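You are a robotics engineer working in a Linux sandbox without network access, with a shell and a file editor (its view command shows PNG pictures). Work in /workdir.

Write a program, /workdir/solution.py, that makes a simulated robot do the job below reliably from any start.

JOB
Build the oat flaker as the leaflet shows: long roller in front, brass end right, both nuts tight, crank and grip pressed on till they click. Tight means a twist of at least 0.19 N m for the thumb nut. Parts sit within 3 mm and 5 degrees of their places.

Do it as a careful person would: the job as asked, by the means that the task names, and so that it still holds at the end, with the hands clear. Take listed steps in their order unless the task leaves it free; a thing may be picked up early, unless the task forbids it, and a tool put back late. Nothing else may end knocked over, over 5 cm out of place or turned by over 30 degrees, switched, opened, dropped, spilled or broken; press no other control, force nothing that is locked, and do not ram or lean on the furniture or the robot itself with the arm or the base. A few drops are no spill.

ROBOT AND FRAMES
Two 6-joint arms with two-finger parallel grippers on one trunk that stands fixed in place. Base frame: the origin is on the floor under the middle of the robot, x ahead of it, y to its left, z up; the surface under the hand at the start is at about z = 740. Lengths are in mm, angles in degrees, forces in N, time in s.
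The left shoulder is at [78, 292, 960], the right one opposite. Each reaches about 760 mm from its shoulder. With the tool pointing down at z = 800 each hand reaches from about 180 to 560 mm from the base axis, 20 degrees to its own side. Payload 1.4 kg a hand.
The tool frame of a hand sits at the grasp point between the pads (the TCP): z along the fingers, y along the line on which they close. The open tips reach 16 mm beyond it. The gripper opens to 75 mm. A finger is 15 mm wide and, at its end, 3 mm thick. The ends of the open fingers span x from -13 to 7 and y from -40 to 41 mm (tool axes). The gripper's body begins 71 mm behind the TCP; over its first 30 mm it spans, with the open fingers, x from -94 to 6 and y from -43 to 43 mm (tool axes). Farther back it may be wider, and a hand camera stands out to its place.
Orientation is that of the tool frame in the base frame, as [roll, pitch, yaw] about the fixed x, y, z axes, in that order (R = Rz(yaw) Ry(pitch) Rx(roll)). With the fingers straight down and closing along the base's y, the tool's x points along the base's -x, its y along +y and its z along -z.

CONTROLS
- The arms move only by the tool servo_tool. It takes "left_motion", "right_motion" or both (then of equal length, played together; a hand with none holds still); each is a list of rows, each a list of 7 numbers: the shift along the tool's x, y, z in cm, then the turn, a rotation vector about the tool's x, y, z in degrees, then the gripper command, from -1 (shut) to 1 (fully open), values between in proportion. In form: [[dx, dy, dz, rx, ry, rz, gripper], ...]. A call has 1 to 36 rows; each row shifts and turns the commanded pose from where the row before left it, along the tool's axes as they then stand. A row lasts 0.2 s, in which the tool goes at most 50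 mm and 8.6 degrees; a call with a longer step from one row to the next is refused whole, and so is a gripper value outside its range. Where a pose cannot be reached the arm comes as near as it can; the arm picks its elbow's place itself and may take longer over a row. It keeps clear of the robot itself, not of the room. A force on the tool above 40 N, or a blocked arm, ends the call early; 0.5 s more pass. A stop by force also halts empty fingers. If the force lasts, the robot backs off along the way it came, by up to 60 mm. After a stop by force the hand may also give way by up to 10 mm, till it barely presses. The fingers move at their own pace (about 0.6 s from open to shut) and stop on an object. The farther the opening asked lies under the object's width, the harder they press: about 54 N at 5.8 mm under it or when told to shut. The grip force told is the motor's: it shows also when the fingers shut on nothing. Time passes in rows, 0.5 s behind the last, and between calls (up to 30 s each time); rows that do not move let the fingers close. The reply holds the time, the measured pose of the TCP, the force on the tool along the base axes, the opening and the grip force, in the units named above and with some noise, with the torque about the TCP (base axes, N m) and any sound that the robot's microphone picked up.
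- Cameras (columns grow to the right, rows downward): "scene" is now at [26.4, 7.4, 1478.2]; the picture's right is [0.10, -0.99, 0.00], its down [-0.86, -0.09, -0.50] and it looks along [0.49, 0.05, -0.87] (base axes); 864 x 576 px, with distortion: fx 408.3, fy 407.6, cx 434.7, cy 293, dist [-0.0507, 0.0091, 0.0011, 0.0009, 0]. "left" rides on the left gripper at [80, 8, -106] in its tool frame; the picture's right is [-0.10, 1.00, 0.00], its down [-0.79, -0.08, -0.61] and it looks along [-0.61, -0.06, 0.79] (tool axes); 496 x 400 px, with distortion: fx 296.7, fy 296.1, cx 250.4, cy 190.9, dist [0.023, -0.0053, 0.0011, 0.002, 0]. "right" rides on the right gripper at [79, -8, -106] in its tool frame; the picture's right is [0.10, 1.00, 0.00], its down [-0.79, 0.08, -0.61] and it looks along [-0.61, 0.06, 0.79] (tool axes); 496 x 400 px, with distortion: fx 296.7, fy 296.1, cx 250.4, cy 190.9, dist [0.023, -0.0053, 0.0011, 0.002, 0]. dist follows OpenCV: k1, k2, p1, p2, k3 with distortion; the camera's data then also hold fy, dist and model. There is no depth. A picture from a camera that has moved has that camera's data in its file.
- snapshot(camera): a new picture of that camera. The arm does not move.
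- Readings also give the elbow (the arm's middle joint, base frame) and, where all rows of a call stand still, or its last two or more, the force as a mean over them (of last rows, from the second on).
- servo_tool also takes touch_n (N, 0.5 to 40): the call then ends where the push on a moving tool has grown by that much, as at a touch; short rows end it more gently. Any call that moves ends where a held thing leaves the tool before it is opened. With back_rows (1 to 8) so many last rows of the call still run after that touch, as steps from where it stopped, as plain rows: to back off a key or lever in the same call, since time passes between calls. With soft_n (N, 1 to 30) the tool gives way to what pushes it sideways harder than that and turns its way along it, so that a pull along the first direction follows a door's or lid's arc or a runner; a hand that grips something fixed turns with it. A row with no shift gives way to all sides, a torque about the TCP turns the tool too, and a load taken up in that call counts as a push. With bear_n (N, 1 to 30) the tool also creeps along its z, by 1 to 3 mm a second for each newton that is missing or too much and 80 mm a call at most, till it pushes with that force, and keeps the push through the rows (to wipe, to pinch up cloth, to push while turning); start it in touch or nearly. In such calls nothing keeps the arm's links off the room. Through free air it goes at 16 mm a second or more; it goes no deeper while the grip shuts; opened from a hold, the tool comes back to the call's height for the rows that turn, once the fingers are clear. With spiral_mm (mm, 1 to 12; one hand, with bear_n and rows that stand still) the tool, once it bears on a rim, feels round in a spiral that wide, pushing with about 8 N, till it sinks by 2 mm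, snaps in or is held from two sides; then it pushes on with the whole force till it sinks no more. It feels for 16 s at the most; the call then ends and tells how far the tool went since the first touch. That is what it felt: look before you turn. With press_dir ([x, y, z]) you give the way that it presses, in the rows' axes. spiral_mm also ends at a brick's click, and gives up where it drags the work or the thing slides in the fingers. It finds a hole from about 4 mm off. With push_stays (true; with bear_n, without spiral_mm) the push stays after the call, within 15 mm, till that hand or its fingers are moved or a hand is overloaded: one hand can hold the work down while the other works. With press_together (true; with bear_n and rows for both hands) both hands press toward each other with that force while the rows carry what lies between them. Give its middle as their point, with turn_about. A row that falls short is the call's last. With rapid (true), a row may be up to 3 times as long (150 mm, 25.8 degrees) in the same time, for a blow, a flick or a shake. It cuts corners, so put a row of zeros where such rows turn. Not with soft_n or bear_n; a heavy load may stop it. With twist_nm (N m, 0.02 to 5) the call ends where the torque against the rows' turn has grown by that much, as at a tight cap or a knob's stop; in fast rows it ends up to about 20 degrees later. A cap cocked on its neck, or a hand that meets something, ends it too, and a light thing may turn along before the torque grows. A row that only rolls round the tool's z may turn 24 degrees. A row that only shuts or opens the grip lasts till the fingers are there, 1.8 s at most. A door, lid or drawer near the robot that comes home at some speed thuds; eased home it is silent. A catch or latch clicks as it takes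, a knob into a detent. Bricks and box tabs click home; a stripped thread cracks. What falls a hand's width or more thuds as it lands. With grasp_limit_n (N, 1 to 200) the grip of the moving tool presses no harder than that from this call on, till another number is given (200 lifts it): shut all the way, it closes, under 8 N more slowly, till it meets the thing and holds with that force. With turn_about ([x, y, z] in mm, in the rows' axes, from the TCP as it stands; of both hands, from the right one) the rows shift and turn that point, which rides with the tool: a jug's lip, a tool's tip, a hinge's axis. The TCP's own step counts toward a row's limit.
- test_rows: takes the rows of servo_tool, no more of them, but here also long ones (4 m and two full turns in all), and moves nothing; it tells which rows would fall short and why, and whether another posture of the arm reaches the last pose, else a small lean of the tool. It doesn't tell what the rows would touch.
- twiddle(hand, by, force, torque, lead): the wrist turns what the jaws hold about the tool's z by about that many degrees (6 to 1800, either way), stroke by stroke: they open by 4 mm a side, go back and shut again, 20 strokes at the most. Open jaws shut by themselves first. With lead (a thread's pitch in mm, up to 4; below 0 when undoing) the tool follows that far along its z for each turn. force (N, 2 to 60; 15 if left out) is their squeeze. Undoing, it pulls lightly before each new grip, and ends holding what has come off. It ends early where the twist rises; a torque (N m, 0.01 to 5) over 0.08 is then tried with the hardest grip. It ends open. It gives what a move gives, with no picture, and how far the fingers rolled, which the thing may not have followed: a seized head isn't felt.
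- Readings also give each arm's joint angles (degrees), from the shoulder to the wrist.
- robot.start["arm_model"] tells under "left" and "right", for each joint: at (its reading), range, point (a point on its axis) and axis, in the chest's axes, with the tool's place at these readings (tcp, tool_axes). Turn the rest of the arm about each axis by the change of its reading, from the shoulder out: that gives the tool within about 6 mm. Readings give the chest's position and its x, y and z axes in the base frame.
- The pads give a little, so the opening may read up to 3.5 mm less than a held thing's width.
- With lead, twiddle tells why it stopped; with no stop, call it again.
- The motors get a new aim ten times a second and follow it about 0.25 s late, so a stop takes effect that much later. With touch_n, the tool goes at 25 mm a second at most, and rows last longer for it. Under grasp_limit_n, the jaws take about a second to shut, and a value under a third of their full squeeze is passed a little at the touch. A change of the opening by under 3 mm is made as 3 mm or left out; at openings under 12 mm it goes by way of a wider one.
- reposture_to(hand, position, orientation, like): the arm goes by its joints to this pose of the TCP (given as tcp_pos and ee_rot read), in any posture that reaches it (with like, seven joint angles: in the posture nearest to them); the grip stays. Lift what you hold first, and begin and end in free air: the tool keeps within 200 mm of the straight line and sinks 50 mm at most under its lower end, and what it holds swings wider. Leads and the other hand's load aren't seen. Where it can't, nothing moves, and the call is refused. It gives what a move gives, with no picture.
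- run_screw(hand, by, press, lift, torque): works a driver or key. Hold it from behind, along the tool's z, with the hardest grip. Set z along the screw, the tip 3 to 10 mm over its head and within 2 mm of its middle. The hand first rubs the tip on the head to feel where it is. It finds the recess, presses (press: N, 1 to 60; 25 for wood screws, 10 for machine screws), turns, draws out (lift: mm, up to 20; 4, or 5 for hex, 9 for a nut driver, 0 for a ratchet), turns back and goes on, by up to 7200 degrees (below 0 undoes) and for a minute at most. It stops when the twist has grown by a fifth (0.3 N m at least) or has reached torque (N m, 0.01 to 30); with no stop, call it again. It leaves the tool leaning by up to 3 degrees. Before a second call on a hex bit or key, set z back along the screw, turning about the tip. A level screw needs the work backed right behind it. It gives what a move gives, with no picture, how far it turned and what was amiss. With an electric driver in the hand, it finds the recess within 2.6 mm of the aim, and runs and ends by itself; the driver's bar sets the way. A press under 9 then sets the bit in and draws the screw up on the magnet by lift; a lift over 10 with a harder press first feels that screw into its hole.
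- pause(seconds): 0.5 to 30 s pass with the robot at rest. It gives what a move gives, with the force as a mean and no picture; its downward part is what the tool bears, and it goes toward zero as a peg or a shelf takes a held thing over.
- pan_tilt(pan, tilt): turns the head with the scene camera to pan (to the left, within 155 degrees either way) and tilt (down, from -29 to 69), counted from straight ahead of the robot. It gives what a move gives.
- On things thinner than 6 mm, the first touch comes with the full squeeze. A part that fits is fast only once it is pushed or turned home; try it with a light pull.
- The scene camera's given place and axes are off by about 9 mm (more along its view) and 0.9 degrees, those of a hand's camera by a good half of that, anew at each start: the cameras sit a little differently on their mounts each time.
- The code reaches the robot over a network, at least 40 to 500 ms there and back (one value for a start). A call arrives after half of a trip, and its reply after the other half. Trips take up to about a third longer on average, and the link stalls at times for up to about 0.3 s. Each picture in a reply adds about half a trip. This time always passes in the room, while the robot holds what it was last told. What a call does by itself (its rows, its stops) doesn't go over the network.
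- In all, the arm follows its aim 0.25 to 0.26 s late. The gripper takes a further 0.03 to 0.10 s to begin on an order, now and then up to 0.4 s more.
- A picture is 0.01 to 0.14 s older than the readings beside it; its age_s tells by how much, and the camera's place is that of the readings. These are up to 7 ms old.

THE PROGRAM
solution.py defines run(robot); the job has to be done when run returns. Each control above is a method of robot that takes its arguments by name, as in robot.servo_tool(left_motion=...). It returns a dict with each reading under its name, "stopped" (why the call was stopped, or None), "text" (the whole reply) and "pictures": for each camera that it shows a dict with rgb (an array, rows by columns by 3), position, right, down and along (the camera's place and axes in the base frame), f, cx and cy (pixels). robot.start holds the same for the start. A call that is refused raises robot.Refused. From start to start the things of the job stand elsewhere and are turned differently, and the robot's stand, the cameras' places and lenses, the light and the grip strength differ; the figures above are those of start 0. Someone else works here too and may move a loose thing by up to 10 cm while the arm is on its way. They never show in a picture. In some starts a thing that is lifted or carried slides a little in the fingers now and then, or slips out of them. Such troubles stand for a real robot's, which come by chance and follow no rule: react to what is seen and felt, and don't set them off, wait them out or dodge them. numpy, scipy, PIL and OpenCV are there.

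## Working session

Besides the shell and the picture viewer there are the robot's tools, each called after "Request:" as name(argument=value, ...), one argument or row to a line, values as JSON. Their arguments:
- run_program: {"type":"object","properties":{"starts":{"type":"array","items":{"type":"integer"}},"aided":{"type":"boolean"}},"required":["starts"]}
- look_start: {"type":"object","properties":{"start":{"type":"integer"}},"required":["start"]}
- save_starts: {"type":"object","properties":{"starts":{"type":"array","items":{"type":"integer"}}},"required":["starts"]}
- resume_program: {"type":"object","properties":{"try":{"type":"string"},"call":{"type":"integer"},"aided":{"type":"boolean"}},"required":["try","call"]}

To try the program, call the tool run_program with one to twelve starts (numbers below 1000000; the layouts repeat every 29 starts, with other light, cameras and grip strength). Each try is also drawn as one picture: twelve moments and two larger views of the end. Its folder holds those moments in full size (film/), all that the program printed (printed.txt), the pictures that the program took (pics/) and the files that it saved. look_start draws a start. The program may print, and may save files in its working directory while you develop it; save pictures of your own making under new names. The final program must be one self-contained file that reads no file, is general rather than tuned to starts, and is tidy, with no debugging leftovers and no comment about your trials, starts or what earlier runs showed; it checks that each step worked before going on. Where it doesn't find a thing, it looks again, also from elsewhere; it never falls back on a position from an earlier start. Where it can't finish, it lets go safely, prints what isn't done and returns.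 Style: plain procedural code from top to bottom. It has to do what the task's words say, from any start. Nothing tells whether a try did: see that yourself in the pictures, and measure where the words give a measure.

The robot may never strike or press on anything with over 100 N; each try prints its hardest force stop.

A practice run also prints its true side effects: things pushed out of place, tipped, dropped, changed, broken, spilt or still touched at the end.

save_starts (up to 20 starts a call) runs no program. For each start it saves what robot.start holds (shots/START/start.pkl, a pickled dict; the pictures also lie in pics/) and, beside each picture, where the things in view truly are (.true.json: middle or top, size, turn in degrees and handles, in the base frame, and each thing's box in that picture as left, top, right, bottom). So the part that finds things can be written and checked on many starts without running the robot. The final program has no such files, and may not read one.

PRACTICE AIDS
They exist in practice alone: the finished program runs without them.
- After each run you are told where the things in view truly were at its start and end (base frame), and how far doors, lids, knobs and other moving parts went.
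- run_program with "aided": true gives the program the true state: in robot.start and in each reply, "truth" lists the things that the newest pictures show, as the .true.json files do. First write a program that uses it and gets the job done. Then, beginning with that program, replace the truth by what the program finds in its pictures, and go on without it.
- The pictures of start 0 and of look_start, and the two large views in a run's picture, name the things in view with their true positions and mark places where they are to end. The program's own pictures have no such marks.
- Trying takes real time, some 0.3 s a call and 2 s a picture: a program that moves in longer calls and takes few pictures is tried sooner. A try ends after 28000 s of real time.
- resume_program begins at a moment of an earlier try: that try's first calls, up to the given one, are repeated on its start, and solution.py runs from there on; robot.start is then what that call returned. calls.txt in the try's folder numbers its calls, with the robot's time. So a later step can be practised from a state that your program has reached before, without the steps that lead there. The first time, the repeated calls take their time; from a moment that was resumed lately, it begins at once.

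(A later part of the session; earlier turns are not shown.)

```bash
cd /workdir && cat src/j_handle.py
```

```text
# ------------------------------------------------------------------ handling parts

IN_HAND = spread((0.4, 0.1, 0.4), (0.15, 0.7, 0.15))
LANE = hull_of([box((-40, 220), 80, (0, 60))], 8.0)


def track_held(view, name):
    return track(view, name, name, IN_HAND, inv(things[name]["local"]))


def is_in_place(robot, hand, name):
    """Looks at a part with a hand's camera. If it is not where it was believed to be, looks for it round there."""
    view, root, point = look(robot, hand), root_of(name), middle_of(name)
    confirm(view, [other for other in near(point, 110) if root_of(other) != root])
    if track_loose(view, root) or shown(view, name) < 70 or things[name]["vouched"]:
        return True
    if len(members_of(root)) > 1:
        track_loose(look_at(robot, hand, point, 300), root, 8)
    elif not search(view, name, point, 130) and not search(look_at(robot, hand, point, 300), name, point, 150):
        belief["phantoms"].append((things[name]["kind"], where(name)))
        lose(name)
    things[name]["vouched"] = things[name]["found"] and np.linalg.norm(middle_of(name) - point) < 3
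    return False


def check_place(robot, hand, name):
    if not is_in_place(robot, hand, name):
        raise Mishap("the %s was not where it had been seen" % name)


def outside(hold, T):
    """The pose on a hold's way out from the tool pose T at which the open hand is well clear."""
    hand, world = hold["hand"], surroundings(hold["hand"])
    poses = [shift(*hold["way"] * share) @ T for share in (1.0, 1.5, 2.0, 2.5)]
    rooms = [room(robot_shapes(hand, U, hold["opening"]), world, 15) if slack(hand, U) > 0 else -1 for U in poses]
    return poses[np.argmax(np.array(rooms) - 1.5 * np.arange(4) - 99 * (np.minimum.accumulate(rooms) < 2))]


def reach_for(robot, name, hold, grasp):
    """Brings the open fingers round a part; `grasp` is the tool's pose in the part's frame."""
    hand = hold["hand"]
    park(robot, OTHER[hand])
    travel(robot, hand, outside(hold, where(name) @ grasp), hold["opening"])
    arms[hand]["hold"] = hold
    for share in (0.55, 0.0):
        check_place(robot, hand, name)
        T = where(name) @ grasp
        if slack(hand, T) < -2 or room(robot_shapes(hand, T, hold["opening"]), surroundings(hand), 0, TABLE - 1) < -0.5:
            raise Mishap("the %s has to be taken another way" % name)
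        settle(robot, hand, shift(*hold["way"] * share) @ T, 3.0 if share else 1.3, 2.0 if share else 1.0)


def draw_back(robot, hold):
    """Opens a hand where it is and draws it back."""
    hand = hold["hand"]
    arms[hand].update(holds=None, span=0.0, exit=outside(hold, where(hand)))
    set_opening(robot, hand, hold["opening"])
    glide(robot, hand, arms[hand]["exit"], 10)
    note_trail(hand)


def take(robot, name, hold, out):
    """Grasps a part and draws it out of its place."""
    hand, shape = hold["hand"], PARTS[things[name]["kind"]]
    arm, (grasp, width, fault) = arms[hand], (grasps_of(shape)[key][hold["g"]] for key in ("pose", "width", "fault"))
    regauge(name, nearest_alike(shape, where(name), hold["pose"]))
    reach_for(robot, name, hold, grasp)
    set_opening(robot, hand, 0)
    things[name]["vouched"] = False
    if arm["width"] < 0.3 or fault < LOOSE and not width - 4.5 < arm["width"] < width + 2.5:
        loosen(name, 8 * ON_TABLE, upright(where(name), shape["centre"]))
        raise Mishap("the fingers missed the %s" % name)
    attach(name, hand)
    if fault < LOOSE:
        loosen(name, spread((0.5, 3, 0.5), (3, 1.0, 3)), inv(things[name]["local"]))
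        expect(name, inv(grasp), spread((30, 0.25, 30), (0.6, 45, 0.6)), inv(things[name]["local"]))
    else:
        loosen(name, spread(2, 10), inv(things[name]["local"]))
    arm.update(holds=name, span=width if fault < LOOSE else arm["width"], exit=shift(*out) @ where(hand))
    for _ in range(2):
        if gap(where(hand), arm["exit"])[0] > 6:
            glide(robot, hand, arm["exit"], 8)
            note_trail(hand)
    track_held(look(robot, hand), name)


def set_down(robot, name, hold):
    """Puts the part that a hand holds on the table."""
    hand, shape = hold["hand"], PARTS[things[name]["kind"]]

    def tool(height):
        return shift(z=height) @ hold["pose"] @ inv(things[name]["local"])

    travel(robot, hand, tool(25))
    view = look(robot, hand)
    track_held(view, name)
    confirm(view, near(hold["pose"][:3, 3], 130))
    settle(robot, hand, tool(7), 3.0, 2.0)
    glide(robot, hand, tool(-5), 3)
    offset = apply(where(name), shape["centre"]) - apply(hold["pose"], shape["centre"])
    lay(name, shift(*offset[:2]) @ hold["pose"], 2.0, 3.0)
    things[name]["fell"] = True
    draw_back(robot, hold)
    is_in_place(robot, hand, name)


def way_out(name):
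    """How a part is first lifted or drawn out."""
    thing = things[name]
    if thing["parent"]:
        return thing["out"]
    return Z * (45 if thing["kind"] in ("long", "short") else 25)


def move_aside(robot, names, finals=()):
    """Puts the first of these parts that can be moved down elsewhere; with final holds given, so that it comes nearer to being
    held in one of them. Returns whether there was one."""
    for name in names:
        start = stance(name, where(name), way_out(name))
        holds = stopover(name, start, finals)
        if holds:
            take(robot, name, holds[0], start["out"])
            set_down(robot, name, holds[1])
            return True
    return False


def in_the_way(shape, poses, berth):
    return [name for name in loose_things() if name not in ("base", "leaflet")
            and min(clearance(shape, T, PARTS[things[name]["kind"]], where(name), berth) for T in poses) < berth]


def clear(robot, shape, T, but):
    """Keeps a room free from now on, and moves all loose parts but one out of it. Returns how many were moved."""
    belief["reserved"].append((shape, T))
    return sum(move_aside(robot, [name]) for name in in_the_way(shape, [T], 1) if name not in (but, *FIXTURES))


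def uncover(robot, name):
    """Clears a lane from a part toward the nearer shoulder. Returns whether anything was moved."""
    point = middle_of(name)
    moved = clear(robot, LANE, shift(*point[:2], TABLE) @ turn(2, heading(shoulder(nearest_hand(point))[:3, 3] - point)), name)
    belief["reserved"].pop()
    return moved > 0


def put_away(robot, hand):
    """Puts down what a hand holds, wherever that can be done with the grasp that it has."""
    name, g = arms[hand]["holds"], arms[hand]["hold"]["g"]
    shape = PARTS[things[name]["kind"]]
    poses, crowding = spare_poses(name)
    for k, in ranked(hold_costs(shape, poses, [arms[hand]["hold"]]) + crowding, 60):
        hold = is_free(name, poses[k]) and checked_hold(stance(name, poses[k]), HANDS.index(hand), g)
        if hold:
            return set_down(robot, name, hold)
    raise Mishap("there is no room to put the %s down" % name)


def recover(robot):
    """Takes both hands out of the work and empties them."""
    for hand in HANDS[::-1]:
        arm = arms[hand]
        if not arm["holds"] and arm["opening"] < 5:
            set_opening(robot, hand, arm["hold"]["opening"])
        goal, arm["exit"] = arm["exit"], None
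        if goal is not None and gap(where(hand), goal)[0] > 8:
            glide(robot, hand, goal, 6)
    for hand, arm in arms.items():
        if arm["holds"]:
            put_away(robot, hand)


def spare(kind):
    """The parts of a kind that are still to be placed; one that is partly in its place comes before all others."""
    names = [name for name, thing in things.items() if thing["kind"] == kind and thing["found"] and not thing["placed"]]
    if not names:
        raise Mishap("no %s is to be seen" % kind)
    return [name for name in names if things[name]["parent"]] or names


def fetch(robot, kind, pose, out, **wishes):
    """Takes a part of a kind so that it can be brought to a pose. Returns its name and the hold at that pose."""
    for _ in range(5):
        names = sorted(spare(kind), key=lambda name: np.linalg.norm(middle_of(name) - pose[:3, 3]))
        for name in names:
            start, end = stance(name, where(name), way_out(name)), stance(name, pose, out, fine=True, **wishes)
            holds = common_grasp(start, end)
            if holds:
                take(robot, name, holds[0], start["out"])
                return name, holds[1]
        if not move_aside(robot, names, varied_holds(end)) and not uncover(robot, names[0]):
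            break
    raise Mishap("no %s can be held as needed" % kind)


# ------------------------------------------------------------------ fitting parts together

PLAY = dict(long=spread((0.5, 0.05, 0.05), 0.05), crank=spread((0.5, 0.05, 0.05), (2, 0.1, 0.1)))


def fetch_for(robot, kind, host, seat, gates, out=Z, home=1.2, **wishes):
    """Takes a part for a seat on a host. Returns how it has to be fitted there.

    `out` leads away from the seat. The gates are the heights over it of the rims that the part has to be lined up with.
    Under the height `home` the part is in."""
    name, hold = fetch(robot, kind, where(host) @ seat, where(host)[:3, :3] @ out * (gates[0] + 22), **wishes)
    return dict(name=name, hand=hold["hand"], hold=hold, host=host, local=seat @ hold["like"], out=out, gates=gates, home=home)


def tool_over(fit, height):
    return where(fit["host"]) @ shift(*fit["out"] * height) @ fit["local"] @ inv(things[fit["name"]]["local"])


def offset_of(fit):
    return apply(inv(where(fit["host"])), where(fit["name"])[:3, 3]) - fit["local"][:3, 3]


def height_of(fit):
    return offset_of(fit) @ fit["out"]


def is_astray(fit):
    """Whether a part has gone beside its way."""
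    return np.linalg.norm(np.cross(offset_of(fit), fit["out"])) > 5


def inward(fit):
    return -where(fit["host"])[:3, :3] @ fit["out"]


def inspect(robot, fit):
    """Looks at a held part and at the work, with the head camera too if the hand's does not show both."""
    held = work = False
    for camera in (fit["hand"], "scene"):
        if not (held and work):
            view = look(robot, camera)
            held |= track_held(view, fit["name"])
            work |= track_loose(view, "base")
            if fit["host"] in PLAY:
                track(view, fit["host"], fit["host"], PLAY[fit["host"]], EYE)
    return held and work


def lead(robot, fit, heights, push=0.0, aside=0.0, rock=0.0, swivel=0.0):
    """Aims the part at these heights over its seat, one a row, with a push behind it.

    So that it finds its fit, it is meanwhile stirred with a fading force, and rocked and swivelled by some degrees."""
    hand, way = fit["hand"], inward(fit)
    axes = frame(where(fit["name"])[:3, 3], np.cross(way, X if abs(way[0]) < 0.7 else Y), way)
    phases, rows = dice.uniform(0, 2 * np.pi, 7), []
    for k, height in enumerate(heights):
        wave = np.sin(2 * np.pi * k / np.array([6.1, 4.6, 8.3, 6.9, 9.7, 5.3, 4.0]) + phases) * (k < len(heights) - 1)
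        start = min(1, (k + 1) / 3)
        stir = start * (1 - 0.5 * k / len(heights)) * wave[:5] * (aside, aside, rock, rock, swivel)
        T = axes @ twist(spread(0, stir[2:])) @ inv(axes) @ tool_over(fit, height)
        force = axes[:3, :3] @ (*stir[:2], start * push)
        rows.append(bearing_on(hand, T, axes[:3, 3], force) + 1.3 * FRICTION * np.r_[wave[[5, 6, 6]], 0, 0, 0])
    play_joints(robot, {hand: rows})


def line_up(robot, fit, height):
    """Holds the part still, by sight, straight before its seat."""
    hand = fit["hand"]
    for _ in range(4):
        settle(robot, hand, tool_over(fit, height), tries=1)
        inspect(robot, fit)
        off = untwist(inv(where(fit["name"])) @ where(fit["host"]) @ shift(*fit["out"] * height_of(fit)) @ fit["local"])
        if np.linalg.norm(off[:3]) < 1.1 and np.degrees(np.linalg.norm(off[3:])) < 0.8:
            return


def slide_on(robot, fit):
    """Leads a part on toward its seat, stirring it where it catches. Returns whether it came so far that it can be let go."""
    stalls = 0
    while stalls < 3 and height_of(fit) > fit["home"] and not is_astray(fit):
        before = height_of(fit)
        if not stalls:
            goal = max(-2, before - 24, *[gate - 5 for gate in fit["gates"] if gate < before + 2])
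            pace = np.clip((before - goal) / 9, 1, 3)
            lead(robot, fit, np.r_[np.arange(before - pace, goal, -pace), goal, goal, goal])
            stalls = int(before - height_of(fit) < max(1.5, min(before - goal - 3, 12)))
            continue
        if min(abs(before - gate) for gate in fit["gates"]) < 2.5:
            lead(robot, fit, [before - 1] * 20, 3.5, 1.2 + 0.6 * stalls, 0, 2)
        else:
            lead(robot, fit, [before - 1] * 16, 2 + 1.5 * stalls, 1.8, 1.2 * stalls, 1)
        stalls = 0 if before - height_of(fit) > 2.2 else stalls + 1
    relax(robot, fit["hand"])
    if stalls:
        inspect(robot, fit)
    return height_of(fit) < max(fit["home"] + 1.3, fit["gates"][-1] - 6) and not is_astray(fit)


def slide_in(robot, fit):
    """Leads a part past its gates to its seat. If it sticks or goes astray, draws it back and tries anew."""
    hand, gate = fit["hand"], fit["gates"][0]
    for _ in range(8):
        if height_of(fit) > gate - 2.5:
            line_up(robot, fit, gate + 4)
        if slide_on(robot, fit):
            return
        if is_astray(fit):
            glide(robot, hand, shift(*inward(fit) * (height_of(fit) - gate - 9)) @ where(hand), 6)
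        else:
            lead(robot, fit, height_of(fit) + np.array([2, 4, 6, 8, 8]))
    raise Mishap("the %s would not go in" % fit["name"])


def insert(robot, fit):
    """Carries a held part to its seat and sets it in. One that slips out close by is taken to have dropped in."""
    name, hand, gate = fit["name"], fit["hand"], fit["gates"][0]
    travel(robot, hand, tool_over(fit, gate + 22))
    if not inspect(robot, fit):
        loosen(name, 8 * IN_HAND, inv(things[name]["local"]))
        if not track_held(look(robot, hand), name):
            raise Mishap("the %s has shifted in the fingers" % name)
    try:
        settle(robot, hand, tool_over(fit, gate + 8), tries=1)
        slide_in(robot, fit)
    except Mishap:
        if things[name]["found"]:
            raise
        things[name]["found"] = True


def let_go(robot, fit):
    """Leaves a part on its host."""
    things[fit["name"]]["out"] = inward(fit) * (height_of(fit) - fit["gates"][0] - 22)
    attach(fit["name"], fit["host"])
    draw_back(robot, fit["hold"])


def find_among(view, name, host, poses, sd):
    """Believes a part to have that one of several poses on a host which fits the picture best; the first is favoured.
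    Returns whether it is seen there."""
    cov, covers, fits = belief["cov"], covers_for(view, name), []
    for k, local in enumerate(poses):
        belief["cov"] = cov.copy()
        put(name, host, local, sd)
        fit = judged(view, name, covers)
        fits.append((fit["trust"] + 0.02 * (k == 0), fit, local, belief["cov"]))
    _, fit, things[name]["local"], belief["cov"] = max(fits, key=lambda found: found[0])
    if fit["trust"] > 0.45:
        take_fit(fit, fit["slope"])
    return fit["trust"] > 0.45


def views_of(robot, hand, name):
    """Pictures of a part on the work: from where a hand is and then, as long as more are asked for, from round about."""
    point = middle_of(name)
    for eye, aside in ((hand, None), (hand, 0), (OTHER[hand], 0), (hand, 45 * SIDE[hand])):
        if aside is not None:
            park(robot, OTHER[eye])
        view = look(robot, eye) if aside is None else look_at(robot, eye, point, 250, aside)
        things[name]["found"] = False
        track_loose(view, "base")
        things[name]["found"] = True
        yield view


def check_seated(robot, hand, name, seat, out):
    """Makes sure by sight that a part that was let go sits in its seat."""
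    host, left, doubts = things[name]["parent"], things[name]["local"], 0
    seat = nearest_alike(PARTS[things[name]["kind"]], seat, left)
    for view in views_of(robot, hand, name):
        if find_among(view, name, host, [shift(*out * height) @ seat for height in (0, 3, 6, 12)] + [left], spread(0.6, 0.7)):
            distance, angle = gap(things[name]["local"], seat)
            if distance < 2.4 and angle < 4:
                expect(name, seat, spread(0.5, 0.5))
                things[name]["placed"] = True
                return
            doubts += 1
            if doubts > 1:
                raise Mishap("the %s does not sit in its place" % name)
    if not doubts:
        lose(name)
    raise Mishap("the %s is not to be seen in its place" % name)
```

```bash
cd /workdir && cat src/l_job.py; cat dev/wrap.py dev/build.py
```

```text
# ------------------------------------------------------------------ the steps of the leaflet

NUT_OPENING = 36.0
NUT_TORQUE = 0.33
NUT_CLUTCH = 15.0
GRIP_SEAT = shift(10.2, 0, -62.7)
CRANK_ROOM = hull_of([box((88, 290), (-70, 35), (0, 60))], 8.0)
FINGERTIPS = np.array([(x, y, 16.0) for x in (-5, 6.3) for y in (-3, 3)])


def mount(robot, kind, host, seat, gates):
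    """Fetches a part and sets it down into its seat on the host."""
    fit = fetch_for(robot, kind, host, seat, gates)
    insert(robot, fit)
    let_go(robot, fit)
    check_seated(robot, fit["hand"], fit["name"], seat, Z)


def mount_bearing(robot, side, back):
    cheek = min((name for name in things if things[name]["kind"] == "cheek"), key=lambda name: -side * things[name]["local"][0, 3])
    mount(robot, "bearing", cheek, shift(0, 18.6 * back * np.sign(things[cheek]["local"][1, 1]), 75.4), [30])


def find_bore(robot, name):
    """Looks at one end of a round part to tell which end has the bore."""
    shape, point = PARTS[things[name]["kind"]], middle_of(name)
    hand, spin = nearest_hand(point), shape["spin"]
    axis, length = where(name)[:3, spin], shape["high"][spin]
    aside = (heading(axis) - heading(point - shoulder(hand)[:3, 3]) + 90) % 180 - 90
    park(robot, OTHER[hand])
    view = look_at(robot, hand, point, 190, np.clip(aside, -60, 60) * (abs(axis[2]) < 0.5))
    check_place(robot, hand, name)
    T = inv(camera_of(view)) @ where(name)
    end = length * (inv(T)[spin, 3] > length / 2)
    middle, rim = (look_up(view["tone"][None], 0, pixels(view, apply(T, ring(spin, (0, 0), radius, end))))[:, 0] for radius in (1.5, 7.5))
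    log("BORE end", end, "contrast", np.median(rim) - np.median(middle), "eye", inv(T)[:3, 3])
    if (np.median(rim) - np.median(middle) > 0.2) == (end > 0):
        regauge(name, where(name) @ shift(*2 * shape["mid"]) @ turn(1, 180))


def nut_stroke(name, seat):
    """The hand that can turn a nut farthest in one go, and the tool's poses on the base for that stroke."""
    strokes = []
    for hand, tilt in itertools.product(HANDS, (0, 8, 15)):
        world = surroundings(hand, (name,), PARKED[OTHER[hand]])
        grasps = sorted((seat @ shift(z=11) @ turn(2, angle) @ DOWN @ turn(1, -tilt) @ shift(0.5, 0, -11) for angle in range(0, 360, 6)),
                        key=lambda grasp: joints_for(hand, where("base") @ grasp)[5])

        def is_good(grasp):
            T = where("base") @ grasp
            return min(slack(hand, T), slack(hand, shift(z=22) @ T) + 2) > 4 and room(robot_shapes(hand, T, NUT_OPENING), world, 2) >= 2

        runs = [list(run) for good, run in itertools.groupby(grasps, is_good) if good]
        strokes += [(len(run) - tilt / 4, hand, run) for run in runs if len(run) > 4]
    if not strokes:
        raise Mishap("there is no room to turn the %s" % name)
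    return max(strokes, key=lambda stroke: stroke[0])[1:]


def twist_felt(hand):
    return arms[hand]["torque"] @ Z


def tighten(robot, hand, end):
    """Twists a firmly held nut ever harder, going no farther than the tool pose `end`. Returns whether it bore the twist that is wanted."""
    felt = []
    for torque in range(650, 1400, 60):
        T = where(hand)
        play_joints(robot, {hand: [bearing_on(hand, T, T[:3, 3], 0 * Z, -torque * Z)] * 5})
        felt = felt[-2:] + [twist_felt(hand)]
        log("TIGHTEN", torque, "%.2f" % twist_felt(hand), tw(inv(T) @ where(hand)), arms[hand]["force"], arms[hand]["width"])
        if len(felt) == 3 and not NUT_TORQUE / 2 < np.mean(felt) < NUT_TORQUE or gap(where(hand), end)[1] < 10:
            break
    relax(robot, hand)
    return sum(felt) / 3 >= NUT_TORQUE


def run_down(robot, name, seat):
    """Screws a nut down, stroke by stroke, in a light grip that slips when the nut is home, and then tightens it.
    Returns the hand."""
    hand, grasps = nut_stroke(name, seat)
    hold, home = dict(hand=hand, opening=NUT_OPENING, way=22 * Z), False
    log("STROKE", hand, len(grasps) * 6)
    reach_for(robot, name, hold, inv(things[name]["local"]) @ grasps[0])
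    for _ in range(10 + 900 // len(grasps)):
        poses = [where("base") @ grasp for grasp in grasps]
        set_opening(robot, hand, 0, 200 if home else NUT_CLUTCH)
        if not 20 < arms[hand]["width"] < 27:
            raise Mishap("the fingers missed the %s" % name)
        if not home:
            play_joints(robot, {hand: [bearing_on(hand, T, T[:3, 3], -1.5 * Z) for T in poses]})
        elif tighten(robot, hand, poses[-1]):
            draw_back(robot, hold)
            return hand
        felt = twist_felt(hand)
        log("TURNED", "%.2f" % felt, tw(inv(poses[-1]) @ where(hand)), arms[hand]["force"], arms[hand]["width"])
        set_opening(robot, hand, NUT_OPENING)
        reached = np.argmin([gap(T, where(hand))[1] for T in poses])
        play_joints(robot, {hand: [joint_aim(hand, T) for T in poses[reached::-1]]})
        view = look(robot, hand)
        track_loose(view, "base")
        track(view, name, name, spread((0.1, 0.1, 0.7), 0.1), EYE)
        home = not home and (felt > 0.15 or things[name]["local"][2, 3] < seat[2, 3] - 0.3)
        log("NUT", tw(inv(seat) @ things[name]["local"]))
        settle(robot, hand, where("base") @ grasps[0], 1.5, 1.5)
    raise Mishap("the %s would not go tight" % name)


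def screw_nut(robot, side):
    """Sets a nut on its rod and turns it down till it is tight."""
    seat = shift(45 * side, 0, 137.9)
    if not things[spare("nut")[0]]["parent"]:
        for name in spare("nut"):
            if things[name]["fell"]:
                find_bore(robot, name)
        fit = fetch_for(robot, "nut", "base", seat, [10.1], home=6.5)
        insert(robot, fit)
        let_go(robot, fit)
    name = spare("nut")[0]
    for view in views_of(robot, nearest_hand(middle_of(name)), name):
        if find_among(view, name, "base", [shift(z=height) @ seat for height in (5, 2, 8)], spread((0.7, 0.7, 1.5), 1.5)):
            return check_seated(robot, run_down(robot, name, seat), name, seat, Z)
    lose(name)
    raise Mishap("the %s is not on its rod" % name)


def find_swing(robot):
    """Looks how far the crank has swung about its shaft. Returns the picture."""
    hub = shift(*things["crank"]["local"][:3, 3] * X)
    for far, aside in ((240, 35), (280, 10), (240, 60)):
        view = look_at(robot, "right", apply(where("base"), (105, -5, 75)), far, aside)
        track_loose(view, "base")
        if find_among(view, "crank", "long", [hub @ turn(0, angle) for angle in (0, 15, 30, 45, 60, 75, 90, 105, -15, -30)],
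                      spread((2, 0.4, 0.4), (6, 1.5, 1.5))):
            log("SWING", tw(inv(where("base")) @ where("crank")), "on long", tw(things["crank"]["local"]))
            return view
    if not things["crank"]["placed"]:
        lose("crank")
    raise Mishap("the crank is not to be seen on its shaft")


def press_pose(hand, name, point, way):
    """The pose in which shut fingertips lie on a point of a part, to push it along a way with the least strain on the wrist."""
    poses = np.array([frame(point, np.cross(Y + Z, way), way) @ turn(1, dip) @ turn(0, swing) @ turn(2, roll)
                      for dip in range(-40, 41, 8) for swing in range(-40, 41, 8) for roll in range(0, 360, 20)])
    for T in poses:
        ahead = FINGERTIPS @ (way @ T[:3, :3])
        T[:3, 3] -= T[:3, :3] @ FINGERTIPS[ahead > ahead.max() - 0.5].mean(0)
    strain = [np.linalg.norm(lead_for(hand, T, point, way)[3:]) for T in poses]
    cost = pose_cost(hand, poses, 0, (-30 * way, 8 * way)) + 4 * np.array(strain) + 4 * (1 - poses[:, :3, 2] @ way)
    worlds = [surroundings(hand, skip, PARKED[OTHER[hand]]) for skip in ((), (name, things[name]["parent"]))]
    for k, in ranked(cost, 500):
        if all(room(robot_shapes(hand, shift(*way * ahead) @ poses[k], 0), worlds[int(ahead > 0)], 4) >= 4 for ahead in (-30, -12, 1)):
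            return poses[k]
    raise Mishap("there is no room to press on the %s" % name)


def touch(robot, hand, name, point, way):
    """Lays shut fingertips on a point of a part. Returns the tool's pose and that point, as they are then known."""
    grasp, point = inv(where(name)) @ press_pose(hand, name, point, way), apply(inv(where(name)), point)
    travel(robot, hand, shift(*-30 * way) @ where(name) @ grasp, 0)
    arms[hand]["hold"] = dict(opening=0)
    for before in (14, 7):
        track_loose(look(robot, hand), "base")
        settle(robot, hand, shift(*-before * way) @ where(name) @ grasp)
    glide(robot, hand, shift(*way) @ where(name) @ grasp, 2)
    return where(name) @ grasp, apply(where(name), point)


def press_home(robot, name, end):
    """Holds the work down with the left hand and presses on the end of a part with the right, ever harder, till it clicks."""
    down, along = where("base")[:3, :3] @ (0.34, 0, -0.94), -where("base")[:3, 0]
    rest, spot = touch(robot, "left", "deck", apply(where("base"), (-25, -38, 137.9)), down)
    T, point = touch(robot, "right", name, apply(where(name), end * X), along)
    play_joints(robot, {"left": [bearing_on("left", rest, spot, force * down) for force in range(3, 25, 3)]})
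    log("BRACED", arms["left"]["force"], tw(inv(rest) @ where("left")), "tool", inv(where("base"))[:3, :3] @ T[:3, 2] * 10)
    for force in range(4, 42, 3):
        if belief["clicked"] or -arms["right"]["force"] @ along > 34 or (where("right") - T)[:3, 3] @ along > 14:
            break
        play_joints(robot, {"right": [bearing_on("right", T, point, (force - less) * along) for less in (2, 1, 0, 0)]})
        log("PRESS", force, inv(where("base"))[:3, :3] @ (where("right") - T)[:3, 3], tw(inv(T) @ where("right"))[3:],
            inv(where("base"))[:3, :3] @ arms["right"]["force"], "left", arms["left"]["force"], belief["clicked"])
    for hand in HANDS[::-1]:
        relax(robot, hand)
        glide(robot, hand, arms[hand]["exit"], 6)
    loosen("long", spread((1, 0.1, 0.1), 0.1))
    track_loose(look(robot, "right"), "base", 2)
    park(robot, "left")


def click_on(robot, name, end):
    """Sees to it that a part that is on its pin has clicked home."""
    for _ in range(3):
        view = find_swing(robot)
        if name == "grip" and not find_among(view, name, "crank", [shift(out) @ GRIP_SEAT for out in (2, 0, 5, 10)], spread((2, 0.4, 0.4), 1.5)):
            lose(name)
            raise Mishap("the grip is not to be seen on its pin")
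        if belief["clicked"]:
            return
        press_home(robot, name, end)
    raise Mishap("the %s did not click" % name)


def slip_on(robot, name, host, seat, gate, **wishes):
    """Fetches a part and slips it onto its pin as far as it goes lightly."""
    fit = fetch_for(robot, name, host, seat, [gate], X, 3.0, **wishes)
    belief["clicked"] = False
    insert(robot, fit)
    let_go(robot, fit)


def mount_crank(robot):
    if not things["crank"]["parent"]:
        clear(robot, CRANK_ROOM, where("base"), "crank")
        regauge("long", nearest_alike(PARTS["long"], where("long"), where("base")))
        loosen("long", spread((1.2, 0.1, 0.1), 0.1))
        slip_on(robot, "crank", "long", shift(86), 12, likes=np.array([turn(0, angle) for angle in range(0, 91, 15)]))
    click_on(robot, "crank", 15.4)
    things["crank"]["placed"] = True


def mount_grip(robot):
    if not things["grip"]["parent"]:
        find_bore(robot, spare("grip")[0])
        slip_on(robot, "grip", "crank", GRIP_SEAT, 17.6)
    click_on(robot, "grip", 47)
    check_seated(robot, "right", "grip", GRIP_SEAT, X)


def start_box(robot, seat, short):
    """Sets the box between the cheeks as far as a hand that holds its front wall can go under the deck."""
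    seat = shift(y=-short) @ seat
    fit = fetch_for(robot, "box", "base", shift(z=3) @ seat, [106 - short, 7], -Y)
    insert(robot, fit)
    fit["local"] = shift(y=1.0, z=-1) @ seat
    glide(robot, fit["hand"], tool_over(fit, 0), 1.5)
    let_go(robot, fit)
    put("box", "base", seat, spread((0.7, 2, 0.3), (0.3, 0.3, 1)))
    track_loose(look(robot, fit["hand"]), "base")


def slide_box(robot):
    """Starts the box from the front and pushes it to the stop bar with a fingertip on its knob."""
    seat = shift(0, 0.9, 18.7)
    if not things["box"]["parent"]:
        start_box(robot, seat, 59.5)
    hand, way, short = nearest_hand(middle_of("base")), where("base")[:3, 1], seat[1, 3] - things["box"]["local"][1, 3]

    def tool(left):
        tip = frame(apply(where("base") @ seat, (0, -70.5 - left, 26)), np.cross(Z, way), way)
        return tip @ turn(1, 50 + 0.3 * left) @ turn(2, 90 * SIDE[hand]) @ shift(-0.6, 0, -16)

    park(robot, OTHER[hand])
    travel(robot, hand, tool(short + 18), 0)
    arms[hand]["hold"] = dict(opening=0)
    track_loose(look(robot, hand), "base")
    settle(robot, hand, tool(short + 8))
    rows = [joint_aim(hand, tool(left)) for left in np.arange(short + 5, -2, -3)]
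    push = lead_for(hand, tool(0), tool(0)[:3, 3], 2.5 * way)
    play_joints(robot, {hand: rows + [rows[-1] + share * push for share in (0.3, 0.6, 1, 1, 0.5, 0)]})
    put("box", "base", shift(y=min(0, (where(hand) - tool(0))[:3, 3] @ way)) @ seat, spread(1, 0.5))
    glide(robot, hand, tool(25), 6)
    glide(robot, hand, shift(z=50) @ tool(70), 12)
    arms[hand]["exit"] = None
    check_seated(robot, hand, "box", seat, -Y)


STEPS = ([("base", place_base)]
         + [("cheek", mount, "cheek", "base", shift(45 * side, 0, 13.2), [136, 5.5]) for side in BOTH]
         + [("bearing", mount_bearing, side, back) for back in (1, -1) for side in BOTH]
         + [("short roller", mount, "short", "base", shift(0, 18.6, 100.2), [36, 22]),
            ("long roller", mount, "long", "base", shift(0, -18.6, 100.2), [36, 22])]
         + [("keeper", mount, "keeper", "base", shift(45 * side, 0, 105.2), [31, 13.3]) for side in BOTH]
         + [("deck", mount, "deck", "base", shift(0, 0, 130.2), [20.6])]
         + [("nut", screw_nut, side) for side in BOTH]
         + [("crank", mount_crank), ("grip", mount_grip),
            ("hopper", mount, "hopper", "deck", shift(z=1.2), [6.5]),
            ("lid", mount, "lid", "hopper", shift(z=80.5), [7.5]), ("box", slide_box)])


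def attempt(robot, label, step, *details):
    """Does a step, starting it anew after a mishap. Returns whether it got done."""
    for _ in range(10):
        try:
            recover(robot)
            step(robot, *details)
            return True
        except (Mishap, robot.Refused) as trouble:
            print("%s: %s" % (label, trouble))
    return False


def withdraw(robot):
    for hand in HANDS:
        park(robot, hand, 75)


def do_step(robot, step, *details):
    refresh(robot)
    step(robot, *details)


def run(robot):
    begin(robot)
    left = list(STEPS)
    if attempt(robot, "finding the parts", survey):
        while left and attempt(robot, left[0][0], do_step, *left[0][1:]):
            left.pop(0)
    attempt(robot, "drawing back", withdraw)
    print("not done: " + ", ".join(step[0] for step in left) if left else "done")


# ================= dev wrapper (not part of the final program)
import pickle, time, traceback, base64, zlib, os
np.set_printoptions(precision=1, suppress=True, linewidth=250)
DEV = dict(depth=0, calls=0, view=None, t=0.0, f=None, truth=None)
def log(*a):
    if DEV["f"] is None: DEV["f"] = open("log.txt", "w")
    print("%4d %5.0f %s%s" % (DEV["calls"], DEV["t"], " " * DEV["depth"], " ".join(map(str, a))), file=DEV["f"], flush=True)
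def tw(T):
    d = untwist(T); return np.r_[d[:3], np.degrees(d[3:])]
def flush_view():
    v = DEV["view"]
    if v is None: return
    DEV["view"] = None
    try:
        back = inv(camera_of(v))
        rec = dict(call=v["call"], snap=DEV["snaps"], rides=v["rides"], mount=v["mount"], cam=camera_of(v), truth=v["truth"], lens={k: v[k] for k in ("f", "fy", "cx", "cy", "dist")},
                   things={n: (t["kind"], back @ where(n), t["parent"]) for n, t in things.items() if t["found"]},
                   width={h: arms[h]["width"] for h in HANDS}, tool={h: where(h) for h in HANDS}, reading={h: arms[h]["reading"] for h in HANDS})
        with open("looks.pkl", "ab") as f: pickle.dump(rec, f)
    except Exception: traceback.print_exc()
class Spy:
    def __init__(s, r): s.r = r; s.start = r.start; s.Refused = r.Refused
    def __getattr__(s, k):
        f = getattr(s.r, k)
        def g(**kw):
            flush_view()
            out = f(**kw); DEV["calls"] += 1; DEV["snaps"] = DEV.get("snaps", 0) + (k == "snapshot"); DEV["t"] = out.get("time_s", DEV["t"]); DEV["truth"] = out.get("truth")
            if k not in ("snapshot", "servo_tool") or out.get("stopped") or "out of reach" in out["text"] or out.get("heard"):
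                log("CALL", k, {a: b for a, b in kw.items() if "motion" not in a}, "|", " ".join(l for l in out["text"].split("\n") if not l.startswith(("left_", "right_", "chest", "head", "time_s")))[:700])
            if k != "snapshot":
                with open("calls.pkl", "ab") as f2: pickle.dump((DEV["calls"], k, kw, {a: b for a, b in out.items() if a not in ("pictures", "truth")}, {h: arms[h]["aim"] for h in arms}), f2)
            return out
        return g
def short(a):
    if isinstance(a, Spy): return ""
    if isinstance(a, dict) and "rgb" in a: return ""
    if isinstance(a, dict) and "side" in a: return "[%s side%d h%d]" % (a["hand"], a["side"], a["height"])
    if isinstance(a, dict) and "opening" in a: return "[%s g%d open%.0f cost%.1f way%s]" % (a["hand"], a.get("g", -1), a["opening"], a.get("cost", 0), np.round(a["way"]))
    if isinstance(a, dict) and "host" in a: return "<%s>" % a["name"]
    if isinstance(a, dict) and "merit" in a: return "q%.2f c%.2f m%.2f" % (a["quality"], a.get("colour", 0), a["merit"])
    if isinstance(a, dict): return str({k: round(float(v), 2) for k, v in a.items()}) if all(np.isscalar(v) and not isinstance(v, str) for v in a.values()) else "{..}"
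    if isinstance(a, np.ndarray) and a.ndim == 1 and a.size > 3: return "%.0f..%.0f" % (a[0], a[-1])
    if isinstance(a, list) and len(a) > 6 and np.isscalar(a[0]): return "%.0f*%d" % (a[0], len(a))
    if isinstance(a, np.ndarray): return str(np.round(a[:3, 3])) if a.shape == (4, 4) else str(np.round(a)) if a.size < 4 else ""
    if isinstance(a, (list, tuple, set)): return "(" + ",".join(short(x) for x in list(a)[:4]) + ")"
    return "%.1f" % a if isinstance(a, float) else str(a)
def fit_state(fit):
    T = inv(where(fit["host"]) @ fit["local"]) @ where(fit["name"]); R = fit["local"][:3, :3]; d = tw(T); a = arms[fit["hand"]]
    return "off %s rot %s F %s" % (R @ d[:3], R @ d[3:], np.round(a["force"]))
def trace(name, enter=True):
    f = globals().get(name)
    if f is None: return
    def g(*a, **kw):
        t0 = time.process_time(); args = " ".join(filter(None, map(short, a)))
        if enter: log(name, args); DEV["depth"] += 1
        try: out = f(*a, **kw)
        finally: DEV["depth"] -= enter
        dt = time.process_time() - t0
        fit = [x for x in a if isinstance(x, dict) and "host" in x and things[x["name"]]["parent"] in HANDS]
        if not enter or out is not None or fit: log(name, args if not enter else "", "->", short(out) if out is not None else "", fit_state(fit[0]) if fit else "", "(%.0fs)" % dt if dt > 2 else "")
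        return out
    globals()[name] = g
for _n in "survey refresh hunt take set_down move_aside fetch insert let_go check_seated".split() + EXTRA_TRACE: trace(_n)
for _n in "search travel push inspect common_grasp stopover set_opening".split() + EXTRA_LEAF: trace(_n, False)
_look, _track, _confirm = look, track, confirm
def look(robot, camera):
    v = _look(robot, camera); v["call"] = DEV["calls"]; v["truth"] = DEV["truth"]; DEV["view"] = v; return v
def track(view, name, mover, *a, **kw):
    b = inv(camera_of(view)) @ where(name); out = _track(view, name, mover, *a, **kw)
    log("track", name, out, " ".join(DEV.get("j", [])[-2:]), "moved", tw(inv(b) @ inv(camera_of(view)) @ where(name))); return out
_judged = judged
def judged(*a, **kw):
    f = _judged(*a, **kw); DEV["j"] = DEV.get("j", [])[-1:] + ["m%.2f/q%.2f/L%d/s%.0f" % (f["merit"], f["quality"], f["length"], f.get("strain", 0))]; return f
def confirm(view, names, *a, **kw):
    out = _confirm(view, names, *a, **kw)
    if out: log("confirm", " ".join("%s:%.2f" % (n.replace(" ", ""), m) for n, m in out.items()))
    return out
def after_tight(robot, hand): pass
def save_state(tag):
    pickle.dump(dict(arms=arms, things=things, belief=belief, calls=DEV["calls"]), open("state_%s.pkl" % tag, "wb"))
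def load_state(robot):
    s = pickle.loads(zlib.decompress(base64.b85decode(STATE)))
    arms.update(s["arms"]); things.update(s["things"]); belief.update(s["belief"]); DEV["calls"] = s["calls"]; belief.setdefault("clicked", False)
    for a in arms.values(): a.setdefault("exit", None); a.setdefault("trail", np.zeros(6))
    for t in things.values(): t.setdefault("vouched", False)
_run, _begin, _survey = run, begin, survey
def _marked(k, step):
    def g(robot, *a):
        if not FIRST <= k <= LAST: return
        log("==== STEP", k, STEPS[k][0]); t0 = time.time()
        try: step(robot, *a)
        except Exception as e:
            if not isinstance(e, (Mishap, robot.Refused)): log(traceback.format_exc()); print(traceback.format_exc()[-300:])
            log("MISHAP", e); DEV["mis", k] = DEV.get(("mis", k), 0) + 1
            if DEV["mis", k] > (int(MOST) if "did not click" not in str(e) else 0):
                if k < 9: raise RuntimeError("too many mishaps: %s" % e)
                log("==== SKIPPED", k); print("skipped", k)
                if k == 14 and things["crank"]["parent"]: things["crank"]["placed"] = True
                return
            raise Mishap(str(e))
        log("==== DONE", k, "%.0fs" % (time.time() - t0)); save_state("%02d" % (k + 1)); DEV["done"] = k
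    return g
def run(robot):
    global begin, survey, STEPS
    robot = Spy(robot); t0 = time.time()
    if STATE: begin, survey = load_state, lambda robot: None
    else:
        def survey(robot): _survey(robot); save_state("00")
    ALL = [(s[0], _marked(k, s[1]), *s[2:]) for k, s in enumerate(STEPS)]
    names = STEPS
    class Part(list):
        def __iter__(s): return iter(ALL[FIRST:LAST + 1])
    STEPS = Part(names)
    try: (AFTER or _run)(robot)
    except Exception:
        log(traceback.format_exc()); print(traceback.format_exc()[-500:])
    flush_view(); save_state("end")
    print("last step done", DEV.get("done"), "calls", DEV["calls"], "real %.0f cpu %.0f sim %.0f" % (time.time() - t0, time.process_time(), DEV["t"]))
# build.py final | build.py dev [last] | build.py resume RUN FIRST [last] ; env AFTER=file defines AFTER(robot)
import sys,glob,os,pickle,zlib,base64
code=''.join(open(f).read() for f in sorted(glob.glob('/workdir/src/[a-y]_*.py')))
if sys.argv[1]!='final':
    state,first,last=None,0,99
    if sys.argv[1]=='resume':
        tag=sys.argv[3]; raw=open('/workdir/runs/%s/state_%s.pkl'%(sys.argv[2],tag if not tag.isdigit() else '%02d'%int(tag)),'rb').read(); state=base64.b85encode(zlib.compress(raw)); first=int(tag) if tag.isdigit() else 0
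        print('resume at call',pickle.loads(raw)['calls']); last=int(sys.argv[4]) if len(sys.argv)>4 else 99
    elif len(sys.argv)>2: last=int(sys.argv[2])
    code+=('\nSTATE=%r\nFIRST,LAST=%d,%d\nAFTER=None\nMOST='+os.environ.get('MOST','6')+'\nEXTRA_TRACE=%r\nEXTRA_LEAF=%r\n')%(state,first,last,open('/workdir/dev/trace.txt').readline().split(),open('/workdir/dev/trace.txt').readlines()[1].split())+open('/workdir/dev/wrap.py').read()
    if os.environ.get('AFTER'): code+=open(os.environ['AFTER']).read()
compile(code,'solution.py','exec'); open('/workdir/solution.py','w').write(code)
```

```bash
cd /workdir && cat dev/fake.py dev/fake2.py dev/all.sh dev/base.py dev/lg.sh dev/trace.txt dev/ed.py; cat dev/ov.py | head -40; cat dev/top.py
```

```text
# offline dry run of the planning: kinematic robot, no pictures.  fake.py layouts...
exec(open('/workdir/dev/base.py').read())
import traceback
sys.path.insert(0,'/workdir/dev'); from lay import layout
KIND={'flaker base':'base','flaker cheek':'cheek','bearing keeper':'keeper','bronze bearing':'bearing','short roller':'short','long roller':'long','flaker deck':'deck','flaker hopper':'hopper','flaker hopper lid':'lid','flake box':'box','thumb nut':'nut'}
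OUT=[]
def setup(s):
    arms.clear(); things.clear(); belief.update(cov=np.zeros((0,0)),white={},phantoms=[],reserved=[],clicked=False)
    f='/workdir/dev/states/%d.pkl'%s
    for h in HANDS:
        arms[h]=dict(error=ARM_USUAL.copy(),block=new_block(ARM_SPREAD),reading=PARKED[h],aim=PARKED[h],opening=75.,width=75.,holds=None,span=0.,exit=None,trail=np.zeros(6),force=np.zeros(3),torque=np.zeros(3)); note_reading(h,PARKED[h])
    add_thing('scene',None)
    for kind,count in STOCK.items():
        for k in range(count): add_thing(kind if count==1 else '%s %d'%(kind,k+1),kind)
    def place(kind,T):
        n=[n for n in missing() if things[n]['kind']==kind]
        if n: lay(n[0],T,.5,.5); things[n[0]]['found']=True
    if os.path.exists(f):
        for n,t in pickle.load(open(f,'rb'))['things'].items():
            if t['found']: place(t['kind'],t['local'])
    else:
        for x in layout(s):
            k=KIND.get(x['name'])
            if k:
                T=turn(2,x['yaw']+(90 if k in('long','short') else 0))@PARTS[k]['rests'][0]; c=apply(T,PARTS[k]['mid']); place(k,shift(x['centre'][0]-c[0],x['centre'][1]-c[1],TABLE)@T)
        m=(middle_of('short')+apply(where('long'),(0,0,0)))/2; place('rack',shift(m[0],m[1],TABLE)@turn(2,heading(where('short')[:3,0])))
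        b=where('base')[:3,3]; place('leaflet',shift(b[0]+180,b[1],TABLE)@turn(2,-90))
        rng=np.random.default_rng(s)
        for n in missing():
            k=things[n]['kind']
            if k:
                for _ in range(999):
                    T=shift(rng.uniform(320,480),rng.uniform(-350,100),TABLE)@turn(2,rng.uniform(0,360))@PARTS[k]['rests'][rng.integers(PARTS[k]['usual']) if k=='grip' else 0]
                    if all(clearance(PARTS[k],T,o,U,30)>=30 for o,U in known_shapes(n)): place(k,T); break
    note_bench()
def play(robot,paths,**kw):
    for h,p in paths.items():
        T=p[-1].copy(); u,_,v=np.linalg.svd(T[:3,:3]); T[:3,:3]=u@v; arms[h]['aim']=T; note_reading(h,T); arms[h]['width']=max(arms[h]['opening'],arms[h]['span'],5.7)
    return dict(text='',stopped=None)
look=lambda *a:None
track_loose=track_held=inspect=is_in_place=lambda *a:True
confirm=lambda *a:None
def refresh(robot):
    for h in HANDS: park(robot,h)
def find_among(view,name,host,poses,sd):
    put(name,host,poses[0],spread(.3,.3)); return True
settle=lambda robot,hand,goal,*a,**k: glide(robot,hand,goal)
def insert(robot,fit):
    travel(robot,fit['hand'],tool_over(fit,fit['gates'][0]+22)); glide(robot,fit['hand'],tool_over(fit,5 if things[fit['name']]['kind']=='nut' else 0)); T=where(fit['hand'])
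    OUT.append('%s%d'%(fit['hand'][0],np.degrees(np.arccos(min(1,-T[2,2]))))); belief['clicked']=False
_take,_aside,_slide,_so=take,move_aside,plan_slide,set_opening
W={}
def take(robot,name,hold,out):
    W[hold['hand']]=grasps_of(PARTS[things[name]['kind']])['width'][hold['g']]; _take(robot,name,hold,out); W.clear()
def set_opening(robot,hand,o,*a):
    _so(robot,hand,o,*a)
    if o==0 and hand in W: arms[hand]['width']=W[hand]
_sd=set_down
def set_down(robot,name,hold): OUT.append('~'+name[:4]+'%d'%grasps_of(PARTS[things[name]['kind']])['fault'][hold['g']]); _sd(robot,name,hold)
def plan_slide(path,*a):
    g,c=_slide(path,*a); OUT.append('S%d/%d(%s)'%(c,len(path),','.join("%d@%d"%(x["height"],np.degrees(np.arccos(-x["axes"][2,2]))) for x in g))); return g,c
if os.path.exists('/workdir/dev/fake2.py'): exec(open('/workdir/dev/fake2.py').read())
def keep(f): pickle.dump(dict(arms=arms,things=things,belief=belief),open(f,'wb'))
def back(s,k):
    S=pickle.load(open('/tmp/fk/%d_%d.pkl'%(s,k),'rb')); arms.clear(); things.clear(); arms.update(S['arms']); things.update(S['things']); belief.update(S['belief'])
os.makedirs('/tmp/fk',exist_ok=True)
if __name__=='__main__':
  for s in map(int,sys.argv[1:]):
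    setup(s); OUT.clear(); t0=time.time(); worst=0; first=int(os.environ.get('F',0))
    if first:
        if not os.path.exists('/tmp/fk/%d_%d.pkl'%(s,first)): continue
        back(s,first)
    for k,(label,step,*d) in list(enumerate(STEPS))[first:int(os.environ.get('N',99))]:
        t1=time.time(); keep('/tmp/fk/%d_%d.pkl'%(s,k))
        try: refresh(None); step(None,*d); worst=max(worst,time.time()-t1)
        except Mishap as e: OUT.append('\n   FAIL %d %s: %s'%(k,label,e)); keep('/tmp/fk/%d_99.pkl'%s); break
    print(s,'%.0fs/%.0f'%(time.time()-t0,worst),' '.join(OUT),flush=True)
log=lambda *a:None
track=lambda *a:True
find_bore=lambda *a:None
after_tight=lambda *a:None
def find_swing(robot):
    look_at(robot, "right", apply(where("base"), (105, -5, 75)), 240, 35); put('crank','long',shift(86),spread(.3,.3))
_rd,_ns,_pc,_pp=run_down,nut_stroke,press_home,press_pose
TW=[0]
def twist_felt(hand): TW[0]+=.2; return TW[0]
def run_down(robot,name,seat):
    W.update(left=24,right=24); TW[0]=0; h=_rd(robot,name,seat); W.clear(); return h
def nut_stroke(name,seat):
    h,g=_ns(name,seat); OUT.append('N%s%d'%(h[0],len(g)*6)); return h,g
def press_pose(hand,name,point,way):
    T=_pp(hand,name,point,way); OUT.append('P%s%d/%.2f'%(hand[0],np.degrees(np.arccos(min(1,T[:3,2]@way))),np.linalg.norm(lead_for(hand,T,point,way)[3:]))); return T
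def press_home(robot,*a): _pc(robot,*a); belief['clicked']=True
cd /workdir; export OMP_NUM_THREADS=1 OPENBLAS_NUM_THREADS=1
python3 dev/fake.py $(seq 0 2 28) > /tmp/a.txt 2>&1 & python3 dev/fake.py $(seq 1 2 28) > /tmp/b.txt 2>&1; wait; cat /tmp/a.txt /tmp/b.txt
import pickle,sys,time,glob,json,os
for f in sorted(glob.glob('/workdir/src/[a-y]_*.py')): exec(compile(open(f).read(),f,'exec'))
from scipy.spatial.transform import Rotation
np.set_printoptions(precision=2,suppress=True,linewidth=200)
def pose(r,h):
    T=shift(*r[h+'_tcp_pos']); T[:3,:3]=Rotation.from_euler('xyz',r[h+'_ee_rot'],degrees=True).as_matrix(); return T
src=open('/workdir/dev/off.py').read(); exec(src[src.index('def draw'):src.index('def setup')])
def load(run,tag='end'):
    s=pickle.load(open('/workdir/runs/%s/state_%s.pkl'%(run,tag),'rb')); arms.clear(); things.clear(); arms.update(s['arms']); things.update(s['things']); belief.update(s['belief'])
def tw(T):
    d=untwist(T); return np.r_[d[:3],np.degrees(d[3:])]
# lg.sh RUN FROM TO [extra filter] : compact log between calls
awk -v a=$2 -v b=$3 '$1+0>=a && $1+0<=b' /workdir/runs/$1/log.txt | grep -v "confirm\|common_grasp\|stopover\|track .*True\|check_place\|hunt\|refresh\|recover\|set_opening\|travel\|enter  ->\|slide_home\|insert\|fetch\|let_go\|check_seated\|  enter <${4:+\\|$4}" | sed 's/<[a-z]* *[0-9]*>//; s/  */ /g; s/\[ /[/g; s/ -> / /' | cut -c1-${W:-150}
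look_at slide_base recover put_away slide_in slide_on line_up slip_on find_swing start_box clear reach_for run_down press_home touch uncover is_in_place
tie_in plan_slide lead find_among
def sub(f,a,b,n=1):
    f='/workdir/'+f; s=open(f).read(); assert a in s,(f,a); open(f,'w').write(s.replace(a,b,n))
def between(f,a,b,new):
    f='/workdir/'+f; s=open(f).read(); i=s.index(a); j=s.index(b,i) if b else len(s); open(f,'w').write(s[:i]+new+s[j:])
# ov.py RUN cols size call[:focus[:pad]] ... -> /tmp/m.png  (overlay of the belief after each look)
exec(open('/workdir/dev/base.py').read())
def records(f):
    out=[]
    with open(f,'rb') as h:
        while True:
            try: out.append(pickle.load(h))
            except Exception: return out
def picture_of(run,rec):
    fs=sorted((x for x in glob.glob('/workdir/runs/%s/pics/*.png'%run) if not os.path.basename(x).startswith('000')),key=lambda x:int(os.path.basename(x).split('_')[0]))
    calls=[int(l.split()[0]) for l in open('/workdir/runs/%s/calls.txt'%run) if 'snapshot' in l]
    f=fs[rec["snap"]-1]
    assert rec['rides'] in f,f
    return new_view(dict(rec['lens'],rgb=cv2.imread(f)[:,:,::-1].copy()))
if __name__=='__main__':
    run=sys.argv[1]; R={r['call']:r for r in records('/workdir/runs/%s/looks.pkl'%run)}; ims=[]
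    for a in sys.argv[4:]:
        a=a.split(':'); r=R[min(R,key=lambda c:abs(c-int(a[0])))]; v=picture_of(run,r); h=r['rides']
        cov=[(s,inv(r['mount'])@U) for s,U in own_shades(h,r['width'][h])] if h!='scene' else []
        items=[(PARTS[k],T) for n,(k,T,p) in r['things'].items()] if 'raw' not in a else []
        im=draw(v,items,3,cov,pad=None)
        if len(a)>1 and a[1] not in('','raw'):
            k,T,_=r['things'][a[1].replace('_',' ')]; c=pixels(v,apply(T,PARTS[k]['mid']))*3; half=int(a[2])*3 if len(a)>2 else 300
            if h!='scene': c=np.array(im.shape[1::-1])-c
            im=cv2.copyMakeBorder(im,1500,1500,1500,1500,cv2.BORDER_CONSTANT)[int(c[1])+1500-half:int(c[1])+1500+half,int(c[0])+1500-half:int(c[0])+1500+half].copy()
        cv2.putText(im,str(r['call']),(5,im.shape[0]//14),0,im.shape[0]/450,(255,0,255),2); ims.append(im)
    sheet(ims,int(sys.argv[2]),int(sys.argv[3]))
# top.py cols layout[:k] ... -> /tmp/m.png  top views (k = dry-run step state)
src=open('/workdir/dev/fake.py').read(); exec(src[:src.index("if __name__")])
def topview(title,sc=0.36,hands=False):
    im=np.full((int(640*sc),int(1250*sc),3),235,np.uint8)
    px=lambda P:np.c_[(660-P[:,1])*sc,(790-P[:,0])*sc].round().astype(np.int32)
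    for s in (1,-1):
        for r in (490,610): cv2.circle(im,tuple(map(int,px(np.array([[60,300*s]]))[0])),int(r*sc),(200,200,255),1)
    col=dict(base=(60,150,60),cheek=(80,150,210),bearing=(0,0,200),keeper=(20,50,100),deck=(0,90,0),hopper=(160,160,110),lid=(100,170,230),box=(60,120,180),nut=(0,200,230),crank=(200,0,200),grip=(90,0,90),rack=(120,120,120),leaflet=(200,120,60),long=(60,60,60),short=(60,60,60))
    for n,t in sorted(things.items(),key=lambda x:where(x[0])[2,3]):
        if t['found']:
            for so in PARTS[t['kind']]['solids']: cv2.polylines(im,[cv2.convexHull(px(apply(where(n),so['points'])))],True,col[t['kind']],1)
    if hands:
        for h in HANDS:
            for sh,T,_ in robot_shapes(h,where(h),arms[h]['width']): cv2.polylines(im,[cv2.convexHull(px(apply(T,sh['points'])))],True,(255,0,0),1)
    cv2.putText(im,title,(3,16),0,.55,(0,0,0),1); im[-1]=0; im[:,-1]=0; return im
if __name__=='__main__':
    ims=[]; cols=int(sys.argv[1]); sc=1.1/cols
    for a in sys.argv[2:]:
        v=list(map(int,a.split(':')))
        setup(v[0]) if len(v)==1 else back(*v)
        ims.append(topview(a,sc,len(v)>1))
    ims+=[ims[0]*0]*(-len(ims)%cols)
    cv2.imwrite('/tmp/m.png',np.vstack([np.hstack(ims[i:i+cols]) for i in range(0,len(ims),cols)]))
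```

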